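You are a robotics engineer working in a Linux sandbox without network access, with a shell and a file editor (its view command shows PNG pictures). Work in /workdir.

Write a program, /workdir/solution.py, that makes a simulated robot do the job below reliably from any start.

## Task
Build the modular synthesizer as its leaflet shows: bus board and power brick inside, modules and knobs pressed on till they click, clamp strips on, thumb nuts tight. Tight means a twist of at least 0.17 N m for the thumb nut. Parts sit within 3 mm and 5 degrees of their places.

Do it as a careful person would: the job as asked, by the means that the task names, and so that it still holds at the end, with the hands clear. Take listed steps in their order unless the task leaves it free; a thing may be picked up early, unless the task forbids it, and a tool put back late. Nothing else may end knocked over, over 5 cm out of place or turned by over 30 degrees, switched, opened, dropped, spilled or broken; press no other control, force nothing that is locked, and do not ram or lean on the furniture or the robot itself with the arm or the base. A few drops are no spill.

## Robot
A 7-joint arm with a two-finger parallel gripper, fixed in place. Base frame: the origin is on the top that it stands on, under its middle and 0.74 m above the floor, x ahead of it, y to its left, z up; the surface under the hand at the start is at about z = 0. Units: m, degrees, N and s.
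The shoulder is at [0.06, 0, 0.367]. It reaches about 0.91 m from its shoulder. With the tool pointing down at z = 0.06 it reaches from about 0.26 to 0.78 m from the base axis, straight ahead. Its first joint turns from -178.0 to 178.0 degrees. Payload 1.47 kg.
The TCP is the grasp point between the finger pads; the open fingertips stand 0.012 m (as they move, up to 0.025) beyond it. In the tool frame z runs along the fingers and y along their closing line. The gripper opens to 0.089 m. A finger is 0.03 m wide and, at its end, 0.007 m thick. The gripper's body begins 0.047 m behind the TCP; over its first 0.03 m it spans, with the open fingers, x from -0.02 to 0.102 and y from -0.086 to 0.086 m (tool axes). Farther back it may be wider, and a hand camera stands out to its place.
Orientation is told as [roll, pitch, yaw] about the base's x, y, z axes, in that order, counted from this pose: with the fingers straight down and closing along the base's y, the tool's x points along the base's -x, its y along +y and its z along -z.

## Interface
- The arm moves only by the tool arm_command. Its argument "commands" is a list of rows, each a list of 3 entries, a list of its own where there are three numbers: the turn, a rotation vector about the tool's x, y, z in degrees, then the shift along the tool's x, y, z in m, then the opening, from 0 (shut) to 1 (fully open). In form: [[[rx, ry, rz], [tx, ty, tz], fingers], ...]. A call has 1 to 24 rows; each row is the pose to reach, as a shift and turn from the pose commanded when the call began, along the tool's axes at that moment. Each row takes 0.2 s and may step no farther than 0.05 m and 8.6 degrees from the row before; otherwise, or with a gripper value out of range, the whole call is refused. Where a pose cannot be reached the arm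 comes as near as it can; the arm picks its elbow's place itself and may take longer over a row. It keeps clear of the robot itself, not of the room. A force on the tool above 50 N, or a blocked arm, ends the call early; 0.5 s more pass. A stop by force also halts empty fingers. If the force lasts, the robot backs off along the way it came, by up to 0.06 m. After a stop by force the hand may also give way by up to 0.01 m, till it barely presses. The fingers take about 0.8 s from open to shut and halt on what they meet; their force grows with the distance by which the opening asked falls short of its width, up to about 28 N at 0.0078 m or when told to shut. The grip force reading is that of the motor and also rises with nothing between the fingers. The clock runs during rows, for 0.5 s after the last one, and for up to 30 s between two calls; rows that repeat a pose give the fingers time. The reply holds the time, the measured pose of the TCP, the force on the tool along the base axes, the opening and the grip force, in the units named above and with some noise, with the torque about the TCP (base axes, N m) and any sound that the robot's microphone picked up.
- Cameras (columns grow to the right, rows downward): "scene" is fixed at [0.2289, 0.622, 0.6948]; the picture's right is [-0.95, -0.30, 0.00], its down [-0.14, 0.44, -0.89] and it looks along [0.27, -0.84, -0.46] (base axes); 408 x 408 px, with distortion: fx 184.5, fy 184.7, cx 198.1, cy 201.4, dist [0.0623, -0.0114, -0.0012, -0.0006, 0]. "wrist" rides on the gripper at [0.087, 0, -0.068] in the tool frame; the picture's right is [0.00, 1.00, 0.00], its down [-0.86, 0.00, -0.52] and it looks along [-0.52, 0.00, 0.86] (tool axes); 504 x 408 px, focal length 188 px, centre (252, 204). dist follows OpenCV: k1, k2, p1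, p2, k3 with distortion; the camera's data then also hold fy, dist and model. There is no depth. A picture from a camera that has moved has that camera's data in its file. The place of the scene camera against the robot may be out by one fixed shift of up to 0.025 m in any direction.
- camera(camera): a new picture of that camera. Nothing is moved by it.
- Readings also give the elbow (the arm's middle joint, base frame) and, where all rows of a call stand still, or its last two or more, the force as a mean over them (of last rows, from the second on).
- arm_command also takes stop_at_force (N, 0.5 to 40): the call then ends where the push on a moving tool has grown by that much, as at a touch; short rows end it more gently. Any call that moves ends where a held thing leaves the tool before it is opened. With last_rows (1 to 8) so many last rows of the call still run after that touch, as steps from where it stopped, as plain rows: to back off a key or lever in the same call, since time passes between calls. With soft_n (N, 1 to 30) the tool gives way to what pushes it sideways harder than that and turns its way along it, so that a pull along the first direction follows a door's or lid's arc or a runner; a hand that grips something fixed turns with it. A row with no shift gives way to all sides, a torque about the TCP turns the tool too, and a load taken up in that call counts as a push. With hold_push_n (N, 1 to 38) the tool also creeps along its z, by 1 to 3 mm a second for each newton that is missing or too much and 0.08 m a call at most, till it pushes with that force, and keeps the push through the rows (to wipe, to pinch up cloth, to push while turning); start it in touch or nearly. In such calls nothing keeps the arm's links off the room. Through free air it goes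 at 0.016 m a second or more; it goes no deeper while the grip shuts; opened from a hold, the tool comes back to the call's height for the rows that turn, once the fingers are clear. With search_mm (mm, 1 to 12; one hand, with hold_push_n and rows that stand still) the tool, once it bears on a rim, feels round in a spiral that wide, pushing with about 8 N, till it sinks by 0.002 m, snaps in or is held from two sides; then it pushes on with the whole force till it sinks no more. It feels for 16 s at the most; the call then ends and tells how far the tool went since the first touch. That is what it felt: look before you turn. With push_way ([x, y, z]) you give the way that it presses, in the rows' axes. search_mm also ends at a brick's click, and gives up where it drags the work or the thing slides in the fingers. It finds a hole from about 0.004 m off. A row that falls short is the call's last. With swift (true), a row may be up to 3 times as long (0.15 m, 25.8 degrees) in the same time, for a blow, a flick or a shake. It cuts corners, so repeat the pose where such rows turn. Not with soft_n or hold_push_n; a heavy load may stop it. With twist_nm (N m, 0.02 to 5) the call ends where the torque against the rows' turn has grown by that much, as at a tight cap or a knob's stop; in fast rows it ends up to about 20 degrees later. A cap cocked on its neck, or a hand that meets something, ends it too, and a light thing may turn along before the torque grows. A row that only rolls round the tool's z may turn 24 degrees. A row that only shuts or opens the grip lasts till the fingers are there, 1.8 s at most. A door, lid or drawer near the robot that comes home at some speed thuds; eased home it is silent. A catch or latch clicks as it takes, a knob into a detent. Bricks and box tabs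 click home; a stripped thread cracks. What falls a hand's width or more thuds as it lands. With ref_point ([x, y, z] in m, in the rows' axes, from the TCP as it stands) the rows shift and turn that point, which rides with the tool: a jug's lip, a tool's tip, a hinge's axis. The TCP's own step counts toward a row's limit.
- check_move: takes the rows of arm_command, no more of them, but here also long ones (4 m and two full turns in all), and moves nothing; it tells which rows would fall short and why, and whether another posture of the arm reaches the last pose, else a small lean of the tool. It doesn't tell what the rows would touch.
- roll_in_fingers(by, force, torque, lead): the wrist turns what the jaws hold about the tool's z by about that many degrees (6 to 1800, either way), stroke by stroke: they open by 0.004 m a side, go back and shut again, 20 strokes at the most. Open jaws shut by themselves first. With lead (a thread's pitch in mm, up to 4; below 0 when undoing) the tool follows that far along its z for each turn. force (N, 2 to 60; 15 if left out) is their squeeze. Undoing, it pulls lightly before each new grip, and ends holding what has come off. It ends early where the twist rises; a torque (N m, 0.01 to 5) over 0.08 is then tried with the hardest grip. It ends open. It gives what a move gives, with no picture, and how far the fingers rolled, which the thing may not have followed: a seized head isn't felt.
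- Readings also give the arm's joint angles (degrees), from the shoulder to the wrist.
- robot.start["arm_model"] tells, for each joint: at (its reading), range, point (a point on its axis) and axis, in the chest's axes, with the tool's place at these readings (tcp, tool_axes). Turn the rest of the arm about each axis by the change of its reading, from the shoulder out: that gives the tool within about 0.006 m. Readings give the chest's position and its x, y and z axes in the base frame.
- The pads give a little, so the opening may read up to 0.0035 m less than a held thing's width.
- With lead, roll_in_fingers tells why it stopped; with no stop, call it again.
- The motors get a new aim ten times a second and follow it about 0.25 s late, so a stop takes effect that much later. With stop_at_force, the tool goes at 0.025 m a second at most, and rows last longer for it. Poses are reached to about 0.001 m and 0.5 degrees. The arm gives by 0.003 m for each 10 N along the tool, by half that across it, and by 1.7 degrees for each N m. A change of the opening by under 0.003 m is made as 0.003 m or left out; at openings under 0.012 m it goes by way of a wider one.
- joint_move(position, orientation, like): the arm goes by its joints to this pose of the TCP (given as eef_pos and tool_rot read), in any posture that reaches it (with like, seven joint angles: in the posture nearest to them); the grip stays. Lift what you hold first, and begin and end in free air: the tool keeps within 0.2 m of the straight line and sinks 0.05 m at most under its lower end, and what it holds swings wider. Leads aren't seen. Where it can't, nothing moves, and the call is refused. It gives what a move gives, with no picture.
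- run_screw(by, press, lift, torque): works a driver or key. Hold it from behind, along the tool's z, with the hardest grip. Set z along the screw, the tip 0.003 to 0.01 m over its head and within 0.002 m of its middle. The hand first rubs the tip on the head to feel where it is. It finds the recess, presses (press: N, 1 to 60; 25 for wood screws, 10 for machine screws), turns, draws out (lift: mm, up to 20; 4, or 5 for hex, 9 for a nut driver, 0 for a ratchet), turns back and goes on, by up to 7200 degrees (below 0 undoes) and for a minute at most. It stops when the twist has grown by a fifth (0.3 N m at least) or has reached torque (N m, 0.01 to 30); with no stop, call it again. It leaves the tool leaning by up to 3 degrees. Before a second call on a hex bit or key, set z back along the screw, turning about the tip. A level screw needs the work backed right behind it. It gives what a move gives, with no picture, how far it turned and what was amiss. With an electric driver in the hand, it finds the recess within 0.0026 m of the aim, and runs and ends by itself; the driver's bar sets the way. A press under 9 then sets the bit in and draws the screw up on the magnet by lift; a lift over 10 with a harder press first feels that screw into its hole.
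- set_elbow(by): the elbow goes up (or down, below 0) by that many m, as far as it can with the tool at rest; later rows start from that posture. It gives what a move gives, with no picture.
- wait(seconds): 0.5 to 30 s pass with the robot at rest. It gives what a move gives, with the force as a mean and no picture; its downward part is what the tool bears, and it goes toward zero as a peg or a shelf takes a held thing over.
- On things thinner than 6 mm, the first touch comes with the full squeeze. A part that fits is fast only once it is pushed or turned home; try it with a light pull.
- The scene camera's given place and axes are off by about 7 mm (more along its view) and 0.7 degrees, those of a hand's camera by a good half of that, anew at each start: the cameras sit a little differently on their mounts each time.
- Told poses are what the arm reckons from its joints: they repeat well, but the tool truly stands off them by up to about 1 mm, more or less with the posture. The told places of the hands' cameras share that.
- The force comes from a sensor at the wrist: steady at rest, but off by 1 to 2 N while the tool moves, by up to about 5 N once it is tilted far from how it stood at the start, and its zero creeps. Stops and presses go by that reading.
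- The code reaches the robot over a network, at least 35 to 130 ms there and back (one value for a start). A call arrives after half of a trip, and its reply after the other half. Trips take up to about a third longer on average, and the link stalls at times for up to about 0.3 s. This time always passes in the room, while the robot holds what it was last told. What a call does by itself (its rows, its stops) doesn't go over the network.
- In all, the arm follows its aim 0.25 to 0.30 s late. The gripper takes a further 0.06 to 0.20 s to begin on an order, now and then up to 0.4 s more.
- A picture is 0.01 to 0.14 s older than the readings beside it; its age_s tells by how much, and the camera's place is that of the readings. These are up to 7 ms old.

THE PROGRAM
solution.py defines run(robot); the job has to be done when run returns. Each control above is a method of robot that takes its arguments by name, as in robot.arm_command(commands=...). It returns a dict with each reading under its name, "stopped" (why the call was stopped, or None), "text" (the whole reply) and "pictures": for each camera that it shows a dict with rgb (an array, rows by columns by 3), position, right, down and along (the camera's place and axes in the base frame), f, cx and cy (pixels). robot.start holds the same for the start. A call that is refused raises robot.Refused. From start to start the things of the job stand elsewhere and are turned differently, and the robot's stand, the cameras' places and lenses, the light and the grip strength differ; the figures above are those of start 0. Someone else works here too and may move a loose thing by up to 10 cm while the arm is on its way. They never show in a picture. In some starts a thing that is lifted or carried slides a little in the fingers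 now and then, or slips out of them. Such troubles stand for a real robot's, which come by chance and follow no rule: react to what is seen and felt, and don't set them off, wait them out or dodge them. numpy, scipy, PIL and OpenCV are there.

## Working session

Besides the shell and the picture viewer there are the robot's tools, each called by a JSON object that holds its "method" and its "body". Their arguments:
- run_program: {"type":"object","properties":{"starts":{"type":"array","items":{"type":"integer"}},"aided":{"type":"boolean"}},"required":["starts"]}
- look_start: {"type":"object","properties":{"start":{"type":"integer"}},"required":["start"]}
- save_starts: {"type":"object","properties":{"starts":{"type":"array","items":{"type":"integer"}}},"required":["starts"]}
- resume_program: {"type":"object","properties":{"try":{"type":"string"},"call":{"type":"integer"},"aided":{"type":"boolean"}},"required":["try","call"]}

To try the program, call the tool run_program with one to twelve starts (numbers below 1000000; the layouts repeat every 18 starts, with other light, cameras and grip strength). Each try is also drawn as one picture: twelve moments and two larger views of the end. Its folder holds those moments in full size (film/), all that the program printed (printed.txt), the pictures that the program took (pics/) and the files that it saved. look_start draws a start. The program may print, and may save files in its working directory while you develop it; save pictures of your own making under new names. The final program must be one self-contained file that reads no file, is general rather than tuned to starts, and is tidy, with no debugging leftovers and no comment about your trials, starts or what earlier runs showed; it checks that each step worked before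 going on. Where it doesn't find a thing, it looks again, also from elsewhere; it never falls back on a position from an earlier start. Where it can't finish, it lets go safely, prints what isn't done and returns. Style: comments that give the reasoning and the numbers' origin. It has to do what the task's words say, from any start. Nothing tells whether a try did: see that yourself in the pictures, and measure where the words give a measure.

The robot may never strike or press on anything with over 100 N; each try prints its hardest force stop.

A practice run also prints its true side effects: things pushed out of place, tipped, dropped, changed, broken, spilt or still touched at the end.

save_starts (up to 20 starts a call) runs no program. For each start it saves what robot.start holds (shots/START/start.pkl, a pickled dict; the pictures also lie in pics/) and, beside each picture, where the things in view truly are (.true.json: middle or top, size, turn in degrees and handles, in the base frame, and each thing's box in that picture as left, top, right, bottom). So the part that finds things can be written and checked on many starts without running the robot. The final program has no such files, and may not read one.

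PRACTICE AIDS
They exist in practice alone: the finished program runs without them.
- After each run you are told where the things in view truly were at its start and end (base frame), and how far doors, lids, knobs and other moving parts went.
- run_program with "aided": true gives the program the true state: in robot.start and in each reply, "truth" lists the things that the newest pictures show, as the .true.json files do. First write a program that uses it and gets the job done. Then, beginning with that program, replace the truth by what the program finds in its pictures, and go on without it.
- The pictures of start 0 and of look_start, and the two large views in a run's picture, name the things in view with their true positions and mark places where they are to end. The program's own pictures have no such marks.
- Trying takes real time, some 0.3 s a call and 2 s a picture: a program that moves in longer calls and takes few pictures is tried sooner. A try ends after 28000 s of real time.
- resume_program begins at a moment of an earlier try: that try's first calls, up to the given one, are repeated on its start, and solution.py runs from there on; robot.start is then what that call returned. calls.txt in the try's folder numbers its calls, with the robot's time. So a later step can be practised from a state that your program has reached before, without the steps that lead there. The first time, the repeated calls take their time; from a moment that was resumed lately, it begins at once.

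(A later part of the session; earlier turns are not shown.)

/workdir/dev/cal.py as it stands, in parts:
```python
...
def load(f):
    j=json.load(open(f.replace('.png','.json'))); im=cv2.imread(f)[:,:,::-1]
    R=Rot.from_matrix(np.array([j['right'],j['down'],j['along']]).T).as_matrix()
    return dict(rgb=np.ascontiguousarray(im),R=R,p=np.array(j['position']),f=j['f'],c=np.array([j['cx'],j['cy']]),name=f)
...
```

{"method": "run_program", "body": {"starts": [0,8,14,2], "aided": true}}

```text
start 0: the program crashed; ended at 56 s after 36 calls; force stops 0; side effects: none; picture: runs/007_start0/film.png
truly, at the start (base frame, m): synthesizer case middle [0.474, -0.163, 0.034], turned 135.0 degrees; bus board middle [0.68, 0.005, 0.016], turned -38.0 degrees; power brick middle [0.711, -0.249, 0.013], turned -166.0 degrees; clamp strip middle [0.608, -0.056, 0.022], turned 142.0 degrees; clamp strip middle [0.579, -0.093, 0.022], turned 142.0 degrees; red oscillator module middle [0.776, -0.28, 0.026], turned 135.0 degrees; blue filter module middle [0.676, -0.38, 0.026], turned 135.0 degrees; yellow envelope module middle [0.622, -0.327, 0.026], turned 135.0 degrees; white mixer module middle [0.83, -0.334, 0.026], turned 135.0 degrees; green delay module middle [0.73, -0.434, 0.026], turned 135.0 degrees; thumb nut middle [0.309, -0.033, 0.011], turned 135.0 degrees; thumb nut middle [0.274, 0.002, 0.011], turned 135.0 degrees; thumb nut middle [0.238, 0.038, 0.011], turned 135.0 degrees; thumb nut middle [0.203, 0.073, 0.011], turned 135.0 degrees; encoder knob middle [0.387, 0.045, 0.013], turned 135.0 degrees; encoder knob middle [0.351, 0.08, 0.013], turned 135.0 degrees
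truly, at the end (base frame, m): synthesizer case middle [0.474, -0.163, 0.034], turned 135.0 degrees; bus board middle [0.68, 0.005, 0.016], turned -38.0 degrees; power brick middle [0.711, -0.249, 0.013], turned -166.0 degrees; clamp strip middle [0.608, -0.056, 0.022], turned 142.0 degrees; clamp strip middle [0.579, -0.093, 0.022], turned 142.0 degrees; red oscillator module middle [0.776, -0.28, 0.026], turned 135.0 degrees; blue filter module middle [0.676, -0.38, 0.026], turned 135.0 degrees; yellow envelope module middle [0.622, -0.327, 0.026], turned 135.0 degrees; white mixer module middle [0.83, -0.334, 0.026], turned 135.0 degrees; green delay module middle [0.73, -0.434, 0.026], turned 135.0 degrees; thumb nut middle [0.309, -0.033, 0.011], turned 135.0 degrees; thumb nut middle [0.274, 0.002, 0.011], turned 135.0 degrees; thumb nut middle [0.238, 0.038, 0.011], turned 135.0 degrees; thumb nut middle [0.203, 0.073, 0.011], turned 135.0 degrees; encoder knob middle [0.387, 0.045, 0.013], turned 135.0 degrees; encoder knob middle [0.351, 0.08, 0.013], turned 135.0 degrees
3.1 -68.9 329.2] tip 317.1 F [0.2, -0.1, 0.2] w 88.8 [-18 -42   6 158   7  44  -8] 
over 9.7 7 [ 136.4 -376.7  330.6] tip 318.5 F [0.3, -0.1, 0.0] w 88.8 [-62 -32 -17 151 -10  40  -2] 
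cal 13.2 10 [ 473.3 -163.2  169.3] tip 157.2 F [-0.1, -0.3, -0.1] w 88.8 [-38  11  17 133  -6  37 114] 
cal 17.1 13 [ 473.9 -162.5  169.2] tip 157.1 F [0.1, 0.1, 0.3] w 88.8 [-50  12  29 133 -10  37  27] 
cal 20.9 16 [ 473.6 -162.6  170.1] tip 158.0 F [0.1, 0.0, 0.0] w 88.8 [-63  14  41 133 -15  38 -59] 
cal 23.0 17 [ 410.1 -100.1  139.9] tip 127.8 F [-0.1, 0.2, 0.7] w 88.8 [ -81    2   61  154   46   22 -108] 
cal 25.3 19 [ 536.9 -227.5  140.4] tip 128.3 F [0.2, -0.3, 0.0] w 88.8 [-45  28  20 114 -15  40 -60] 
busTrue 27.8 21 [630.2   5.3 107.9] tip 95.8 F [0.1, -0.4, 0.1] w 88.8 [-11  37  12 104 -12  40   8] 
powerTrue 30.5 23 [ 663.4 -230.9  104.5] tip 92.4 F [0.3, -0.2, 0.2] w 88.8 [-26  50   7  80  -7  50   4] 
yellowTrue 32.4 25 [ 578.9 -301.8  117.9] tip 105.8 F [0.2, 0.0, 0.4] w 88.8 [-34  41   4  95  -4  44   2] 
blueTrue 34.0 26 [ 633.3 -354.3  117.7] tip 105.6 F [0.1, -0.1, 0.1] w 88.8 [-34  55   3  69  -3  56   2] 
whiteTrue 36.3 28 [ 764.3 -305.    97.5] tip 85.4 F [0.3, -0.3, 0.1] w 88.8 [-25  70   4  49  -5  46   2] 
clampTrue 39.4 30 [557.6 -51.  113.5] tip 101.4 F [0.2, 0.1, 0.4] w 88.8 [-17  26  11 121  -9  33   6] 
trayTrue 42.9 33 [ 701.3 -315.6  235.6] tip 223.5 F [0.0, -0.2, 0.2] w 88.8 [-28  69   6  24  -6  87   1] 
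smallTrue 47.0 35 [306.3  91.4 185.2] tip 173.1 F [0.1, 0.0, 0.4] w 88.8 [ 13 -28   9 169   6  39 135] 
knobTrue 52.1 39 [337.5  38.2 104.4] tip 92.3 F [-0.4, -0.1, -0.1] w 88.8 [ 27  -2 -20 167  -4  15   2] 
nutTrue 56.3 42 [315.3  16.8 103.2] tip 91.1 F [0.1, 0.3, 0.1] w 88.8 [ 10  -6  -8 172  -3  14 103] 
Traceback (most recent call last):
  File "solution.py", line 252, in run
    look(a,apply(C,[330,25,-20]),170,'nut')
    ~~~~^^^^^^^^^^^^^^^^^^^^^^^^^^^^^^^^^^^
  File "solution.py", line 238, in look
    T=viewpose(a,X,height,**k); ok=a.travel(T,120); say(tag+str(ok),a); snap(a,tag)
                                   ~~~~~~~~^^^^^^^
  File "solution.py", line 205, in travel
    end = at_height(goal, max(height, goal[2, 3]))
                                      ~~~~^^^^^^
TypeError: 'NoneType' object is not subscriptable

start 8: the program crashed; ended at 59 s after 36 calls; force stops 0; side effects: none; picture: runs/007_start8/film.png
truly, at the start (base frame, m): synthesizer case middle [0.22, -0.4, 0.034], turned 90.0 degrees; bus board middle [0.472, -0.314, 0.012], turned 111.0 degrees; power brick middle [0.359, -0.62, 0.013], turned 90.0 degrees; clamp strip middle [0.389, -0.414, 0.022], turned 91.0 degrees; clamp strip middle [0.342, -0.415, 0.022], turned 91.0 degrees; red oscillator module middle [0.36, -0.696, 0.026], turned 90.0 degrees; blue filter module middle [0.218, -0.695, 0.026], turned 90.0 degrees; yellow envelope module middle [0.214, -0.608, 0.026], turned 102.0 degrees; white mixer module middle [0.359, -0.772, 0.026], turned 90.0 degrees; green delay module middle [0.217, -0.771, 0.026], turned 90.0 degrees; thumb nut middle [0.167, -0.191, 0.011], turned 84.0 degrees; thumb nut middle [0.172, -0.142, 0.011], turned 84.0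 degrees; thumb nut middle [0.177, -0.092, 0.011], turned 84.0 degrees; thumb nut middle [0.182, -0.042, 0.011], turned 84.0 degrees; encoder knob middle [0.276, -0.203, 0.013], turned 84.0 degrees; encoder knob middle [0.281, -0.153, 0.013], turned 84.0 degrees
truly, at the end (base frame, m): synthesizer case middle [0.22, -0.4, 0.034], turned 90.0 degrees; bus board middle [0.472, -0.314, 0.012], turned 111.0 degrees; power brick middle [0.359, -0.62, 0.013], turned 90.0 degrees; clamp strip middle [0.389, -0.414, 0.022], turned 91.0 degrees; clamp strip middle [0.342, -0.415, 0.022], turned 91.0 degrees; red oscillator module middle [0.36, -0.696, 0.026], turned 90.0 degrees; blue filter module middle [0.218, -0.695, 0.026], turned 90.0 degrees; yellow envelope module middle [0.214, -0.608, 0.026], turned 102.0 degrees; white mixer module middle [0.359, -0.772, 0.026], turned 90.0 degrees; green delay module middle [0.217, -0.771, 0.026], turned 90.0 degrees; thumb nut middle [0.167, -0.191, 0.011], turned 84.0 degrees; thumb nut middle [0.172, -0.142, 0.011], turned 84.0 degrees; thumb nut middle [0.177, -0.092, 0.011], turned 84.0 degrees; thumb nut middle [0.182, -0.042, 0.011], turned 84.0 degrees; encoder knob middle [0.276, -0.203, 0.013], turned 84.0 degrees; encoder knob middle [0.281, -0.153, 0.013], turned 84.0 degrees
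9.7 329.2] tip 317.1 F [0.0, 0.0, 0.0] w 88.7 [-19 -42   6 158   8  44  -8] 
over 9.9 7 [ 136.7 -377.   331. ] tip 318.9 F [0.1, 0.5, 0.1] w 88.7 [-62 -32 -17 152 -10  40  -2] 
cal 14.2 10 [ 220.3 -400.8  171. ] tip 158.9 F [0.1, -0.1, 0.3] w 88.7 [-65   8  -3 136   0  36 110] 
cal 17.8 13 [ 220.2 -400.8  170.7] tip 158.6 F [-0.1, 0.0, 0.3] w 88.7 [-70   8   2 136   0  35  20] 
cal 21.7 16 [ 220.  -400.5  170.4] tip 158.3 F [0.0, 0.1, 0.1] w 88.7 [-80   8  12 136  -3  36 -68] 
cal 23.6 17 [ 220.2 -310.3  140.2] tip 128.1 F [0.2, 0.0, 0.2] w 88.7 [ -84   -1   17  156   50   25 -112] 
cal 26.0 19 [ 220.4 -490.5  140.2] tip 128.1 F [0.3, 0.4, 0.2] w 88.7 [-75  25   3 118  -2  38 -70] 
busTrue 28.7 21 [ 432.4 -283.6  104.5] tip 92.4 F [-0.2, 0.0, 0.5] w 88.7 [-39  23   2 129  -2  28   1] 
powerTrue 31.9 24 [ 336.6 -575.   105.1] tip 93.0 F [-0.5, 0.2, 0.5] w 88.7 [-60  49  -6  83   6  49  -3] 
yellowTrue 34.0 25 [ 201.3 -559.7  118.4] tip 106.3 F [0.2, 0.4, 0.2] w 88.7 [-68  37  -8 102   8  42  -5] 
blueTrue 35.9 27 [ 206.9 -646.2  118.1] tip 106.0 F [0.0, 0.4, 0.4] w 88.7 [-72  53  -8  74   8  54  -5] 
whiteTrue 38.2 29 [ 332.9 -704.8   97.5] tip 85.4 F [0.2, 0.3, 0.2] w 88.7 [-65  66  -6  57   8  42  -3] 
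clampTrue 41.4 31 [ 357.9 -374.9  114.1] tip 102.0 F [0.0, -0.1, 0.3] w 88.7 [-49  23  -2 127   1  30  -1] 
trayTrue 44.5 33 [ 273.3 -668.3  235.4] tip 223.3 F [-0.1, 0.4, 0.3] w 88.7 [-68  58  -9  45   8  78  -3] 
smallTrue 49.0 37 [322.  -90.9 165.6] tip 153.5 F [-0.1, 0.4, -0.2] w 88.7 [ -3  -9 -12 155 -13  48 160] 
knobTrue 53.4 40 [ 274.5 -153.1  105.4] tip 93.3 F [-0.2, 0.2, 0.4] w 88.7 [ -3  -6 -37 170 -14  15  62] 
nutTrue 58.5 43 [ 215.5 -205.   103.3] tip 91.2 F [0.2, 0.2, 0.3] w 88.7 [-32  -6 -23 172  -9  14 148] 
Traceback (most recent call last):
  File "solution.py", line 252, in run
    look(a,apply(C,[330,25,-20]),170,'nut')
    ~~~~^^^^^^^^^^^^^^^^^^^^^^^^^^^^^^^^^^^
  File "solution.py", line 238, in look
    T=viewpose(a,X,height,**k); ok=a.travel(T,120); say(tag+str(ok),a); snap(a,tag)
                                   ~~~~~~~~^^^^^^^
  File "solution.py", line 205, in travel
    end = at_height(goal, max(height, goal[2, 3]))
                                      ~~~~^^^^^^
TypeError: 'NoneType' object is not subscriptable

start 14: the program crashed; ended at 55 s after 36 calls; force stops 0; side effects: none; picture: runs/007_start14/film.png
truly, at the start (base frame, m): synthesizer case middle [0.22, -0.35, 0.034], turned 90.0 degrees; bus board middle [0.488, -0.42, 0.019], turned -95.0 degrees; power brick middle [0.392, -0.581, 0.013], turned 133.0 degrees; clamp strip middle [0.401, -0.373, 0.022], turned 92.0 degrees; clamp strip middle [0.354, -0.375, 0.022], turned 92.0 degrees; red oscillator module middle [0.351, -0.647, 0.026], turned 90.0 degrees; blue filter module middle [0.209, -0.647, 0.026], turned 90.0 degrees; yellow envelope module middle [0.209, -0.571, 0.026], turned 90.0 degrees; white mixer module middle [0.351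, -0.723, 0.026], turned 90.0 degrees; green delay module middle [0.209, -0.723, 0.026], turned 90.0 degrees; thumb nut middle [0.195, -0.142, 0.011], turned 90.0 degrees; thumb nut middle [0.195, -0.092, 0.011], turned 90.0 degrees; thumb nut middle [0.195, -0.042, 0.011], turned 90.0 degrees; thumb nut middle [0.195, 0.008, 0.011], turned 90.0 degrees; encoder knob middle [0.305, -0.142, 0.013], turned 90.0 degrees; encoder knob middle [0.305, -0.092, 0.013], turned 90.0 degrees
truly, at the end (base frame, m): synthesizer case middle [0.22, -0.35, 0.034], turned 90.0 degrees; bus board middle [0.488, -0.42, 0.019], turned -95.0 degrees; power brick middle [0.392, -0.581, 0.013], turned 133.0 degrees; clamp strip middle [0.401, -0.373, 0.022], turned 92.0 degrees; clamp strip middle [0.354, -0.375, 0.022], turned 92.0 degrees; red oscillator module middle [0.351, -0.647, 0.026], turned 90.0 degrees; blue filter module middle [0.209, -0.647, 0.026], turned 90.0 degrees; yellow envelope module middle [0.209, -0.571, 0.026], turned 90.0 degrees; white mixer module middle [0.351, -0.723, 0.026], turned 90.0 degrees; green delay module middle [0.209, -0.723, 0.026], turned 90.0 degrees; thumb nut middle [0.195, -0.142, 0.011], turned 90.0 degrees; thumb nut middle [0.195, -0.092, 0.011], turned 90.0 degrees; thumb nut middle [0.195, -0.042, 0.011], turned 90.0 degrees; thumb nut middle [0.195, 0.008, 0.011], turned 90.0 degrees; encoder knob middle [0.305, -0.142, 0.013], turned 90.0 degrees; encoder knob middle [0.305, -0.092, 0.013], turned 90.0 degrees
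.8, -0.5, 0.0] w 88.8 [-22 -42   9 158  10  44 -10] 
over 9.1 6 [ 136.6 -376.   330.4] tip 318.3 F [0.0, -0.3, 0.2] w 88.8 [-65 -32 -14 151  -7  40  -4] 
cal 13.3 9 [ 220.2 -350.3  170.2] tip 158.1 F [-0.1, -0.2, 0.3] w 88.8 [-72   0   6 146  -1  33 111] 
cal 17.2 12 [ 219.9 -350.1  169.8] tip 157.7 F [-0.1, -0.1, 0.0] w 88.8 [-70   0   4 146   0  33  20] 
cal 21.0 15 [ 220.1 -350.3  170. ] tip 157.9 F [-0.1, -0.2, -0.1] w 88.8 [-68   1   2 146   0  34 -70] 
cal 23.1 16 [ 219.7 -260.1  140.2] tip 128.1 F [-0.7, -0.4, -0.1] w 88.8 [ -61   -9   -1  165   53   22 -111] 
cal 25.1 18 [ 220.5 -440.2  139.7] tip 127.6 F [-0.1, -0.1, -0.1] w 88.8 [-59  18 -11 129   6  33 -75] 
busTrue 27.6 20 [ 452.9 -384.6  110.8] tip 98.7 F [-0.1, -0.2, 0.0] w 88.8 [-32  34 -13 109  12  38  -8] 
powerTrue 29.8 22 [ 366.6 -538.3  105.1] tip 93.0 F [-0.1, -0.2, 0.1] w 88.8 [-47  47 -16  89  16  47 -10] 
yellowTrue 32.1 23 [ 196.3 -522.1  118.3] tip 106.2 F [-0.3, -0.4, -0.1] w 88.8 [-54  33 -23 112  19  39 -13] 
blueTrue 33.7 25 [ 197.6 -598.3  117.9] tip 105.8 F [-0.1, -0.1, -0.3] w 88.8 [-60  45 -21  90  21  48 -12] 
whiteTrue 35.9 26 [ 324.8 -655.9   98.1] tip 86.0 F [-0.1, 0.0, 0.1] w 88.8 [-56  56 -16  79  22  33 -12] 
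clampTrue 39.0 28 [ 367.1 -335.7  113.2] tip 101.1 F [-0.2, -0.3, -0.1] w 88.8 [-31  21 -16 132  11  29  -8] 
trayTrue 42.1 31 [ 272.3 -619.3  235.8] tip 223.7 F [-0.2, -0.1, -0.1] w 88.8 [-56  44 -23  72  17  68  -9] 
smallTrue 46.5 34 [315.9 -25.3 164.6] tip 152.5 F [-0.3, -0.1, 0.1] w 88.8 [ 13 -13 -14 159 -14  48 162] 
knobTrue 50.8 37 [292.3 -93.9 104.1] tip 92.0 F [0.0, -0.2, 0.0] w 88.8 [ 12  -8 -41 172 -22  15  68] 
nutTrue 55.0 40 [ 267.1 -143.6   82.1] tip 70.0 F [-0.1, -0.2, -0.3] w 88.8 [ -6   6 -25 161 -11  27 161] 
Traceback (most recent call last):
  File "solution.py", line 252, in run
    look(a,apply(C,[330,25,-20]),170,'nut')
    ~~~~^^^^^^^^^^^^^^^^^^^^^^^^^^^^^^^^^^^
  File "solution.py", line 238, in look
    T=viewpose(a,X,height,**k); ok=a.travel(T,120); say(tag+str(ok),a); snap(a,tag)
                                   ~~~~~~~~^^^^^^^
  File "solution.py", line 205, in travel
    end = at_height(goal, max(height, goal[2, 3]))
                                      ~~~~^^^^^^
TypeError: 'NoneType' object is not subscriptable

start 2: the program crashed; ended at 59 s after 36 calls; force stops 0; side effects: none; picture: runs/007_start2/film.png
truly, at the start (base frame, m): synthesizer case middle [0.44, -0.121, 0.034], turned 134.0 degrees; bus board middle [0.642, 0.032, 0.022], turned 117.0 degrees; power brick middle [0.701, -0.207, 0.013], turned 128.0 degrees; clamp strip middle [0.572, -0.017, 0.022], turned 131.0 degrees; clamp strip middle [0.537, -0.048, 0.022], turned 131.0 degrees; red oscillator module middle [0.749, -0.266, 0.026], turned 128.0 degrees; blue filter module middle [0.636, -0.353, 0.026], turned 128.0 degrees; yellow envelope module middle [0.59, -0.293, 0.026], turned 128.0 degrees; white mixer module middle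 [0.795, -0.327, 0.026], turned 128.0 degrees; green delay module middle [0.683, -0.413, 0.026], turned 128.0 degrees; thumb nut middle [0.274, 0.002, 0.011], turned 135.0 degrees; thumb nut middle [0.238, 0.038, 0.011], turned 135.0 degrees; thumb nut middle [0.203, 0.073, 0.011], turned 135.0 degrees; thumb nut middle [0.168, 0.108, 0.011], turned 135.0 degrees; encoder knob middle [0.351, 0.08, 0.013], turned 135.0 degrees; encoder knob middle [0.316, 0.115, 0.013], turned 135.0 degrees
truly, at the end (base frame, m): synthesizer case middle [0.44, -0.121, 0.034], turned 134.0 degrees; bus board middle [0.642, 0.032, 0.022], turned 117.0 degrees; power brick middle [0.701, -0.207, 0.013], turned 128.0 degrees; clamp strip middle [0.572, -0.017, 0.022], turned 131.0 degrees; clamp strip middle [0.537, -0.048, 0.022], turned 131.0 degrees; red oscillator module middle [0.749, -0.266, 0.026], turned 128.0 degrees; blue filter module middle [0.636, -0.353, 0.026], turned 128.0 degrees; yellow envelope module middle [0.59, -0.293, 0.026], turned 128.0 degrees; white mixer module middle [0.795, -0.327, 0.026], turned 128.0 degrees; green delay module middle [0.683, -0.413, 0.026], turned 128.0 degrees; thumb nut middle [0.274, 0.002, 0.011], turned 135.0 degrees; thumb nut middle [0.238, 0.038, 0.011], turned 135.0 degrees; thumb nut middle [0.203, 0.073, 0.011], turned 135.0 degrees; thumb nut middle [0.168, 0.108, 0.011], turned 135.0 degrees; encoder knob middle [0.351, 0.08, 0.013], turned 135.0 degrees; encoder knob middle [0.316, 0.115, 0.013], turned 135.0 degrees
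330.2] tip 318.1 F [0.1, -0.1, -0.3] w 88.8 [-21 -42   9 158  10  44 -10] 
over 9.2 7 [ 136.9 -375.9  330.7] tip 318.6 F [0.5, -0.1, -0.5] w 88.8 [-64 -32 -15 151  -7  40  -4] 
cal 12.8 10 [ 440.5 -120.7  170. ] tip 157.9 F [0.1, 0.1, -0.2] w 88.8 [-44   3  26 143  -3  34 112] 
cal 16.9 13 [ 440.1 -120.8  169.8] tip 157.7 F [0.1, -0.2, -0.2] w 88.8 [-45   3  27 143  -2  34  22] 
cal 20.9 16 [ 440.  -120.6  170.2] tip 158.1 F [0.2, 0.0, -0.3] w 88.8 [-46   3  28 143  -3  34 -68] 
cal 22.9 17 [377.3 -56.4 139.9] tip 127.8 F [0.1, 0.0, -0.4] w 88.8 [ -40   -7   28  162   60   23 -111] 
cal 25.1 19 [ 502.8 -185.9  139.8] tip 127.7 F [-0.1, -0.2, -1.0] w 88.8 [-32  20   9 126  -5  35 -63] 
busTrue 27.8 21 [592.1  29.8 113.7] tip 101.6 F [-0.3, 0.4, -0.5] w 88.8 [ -2  31   5 113  -4  36   3] 
powerTrue 30.6 23 [ 653.1 -192.2  104.6] tip 92.5 F [0.0, 0.2, 0.0] w 88.8 [-17  46  -2  88   2  46  -1] 
yellowTrue 32.9 25 [ 545.8 -268.8  118.3] tip 106.2 F [0.3, -0.2, -0.4] w 88.8 [-24  33  -5 108   5  39  -3] 
blueTrue 34.7 27 [ 592.6 -326.6  117.7] tip 105.6 F [0.1, 0.0, -0.4] w 88.8 [-27  45  -6  88   6  48  -3] 
whiteTrue 37.1 29 [ 729.3 -297.3   97.8] tip 85.7 F [0.1, 0.0, -0.2] w 88.8 [-22  60  -3  69   4  37  -2] 
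clampTrue 40.6 31 [521.7 -15.1 113.8] tip 101.7 F [0.3, -0.1, -0.5] w 88.8 [ -6  21   4 130  -3  29   2] 
trayTrue 43.8 34 [ 664.7 -278.2  236.1] tip 224.0 F [0.4, -0.3, -0.4] w 88.8 [-22  45  -4  67   3  68  -1] 
smallTrue 48.4 37 [268.9 138.4 185.7] tip 173.6 F [0.3, -0.2, -0.2] w 88.8 [ 24 -31  12 171  10  40 133] 
knobTrue 53.2 41 [302.8  65.9 105.3] tip 93.2 F [0.1, -0.1, -0.4] w 88.8 [ 34  -8 -22 173 -11  15   8] 
nutTrue 58.8 45 [308.4  37.7 102.9] tip 90.8 F [0.2, 0.0, -0.1] w 88.8 [  5  -7   4 173   2  14 142] 
Traceback (most recent call last):
  File "solution.py", line 252, in run
    look(a,apply(C,[330,25,-20]),170,'nut')
    ~~~~^^^^^^^^^^^^^^^^^^^^^^^^^^^^^^^^^^^
  File "solution.py", line 238, in look
    T=viewpose(a,X,height,**k); ok=a.travel(T,120); say(tag+str(ok),a); snap(a,tag)
                                   ~~~~~~~~^^^^^^^
  File "solution.py", line 205, in travel
    end = at_height(goal, max(height, goal[2, 3]))
                                      ~~~~^^^^^^
TypeError: 'NoneType' object is not subscriptable
```

```bash
cd /workdir; ls -d runs/*
```

```text
runs/002_start16
runs/003_start16
runs/004_start7
runs/005_start7
runs/006_start7
runs/007_start0
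runs/007_start14
runs/007_start2
runs/007_start8
```

```bash
cd /workdir; cat > dev/sheet.py <<'EOF'
import sys,pickle,cv2,numpy as np
# sheet.py out cols scale pkl...
out,cols,sc=sys.argv[1],int(sys.argv[2]),float(sys.argv[3]); ims=[]
for f in sys.argv[4:]:
    d=pickle.load(open(f,'rb')); im=cv2.imdecode(d['pic']['rgb'],1)[:,:,::-1].copy()
    im=cv2.resize(im,None,fx=sc,fy=sc,interpolation=cv2.INTER_CUBIC if sc>1 else cv2.INTER_AREA)
    cv2.putText(im,'/'.join(f.split('/')[-2:])[4:-4],(4,im.shape[0]-6),0,0.45,(255,0,0),1); ims.append(im)
while len(ims)%cols: ims.append(ims[0]*0)
cv2.imwrite(out,np.vstack([np.hstack(ims[i:i+cols]) for i in range(0,len(ims),cols)]))
EOF
python3 dev/sheet.py v/a.png 3 1 runs/007_start0/v00{1,5,9}* runs/007_start14/v00{4,9}* runs/007_start14/v015* runs/007_start8/v01{6,8}* runs/007_start2/v017*
```

```text
(no output)
```

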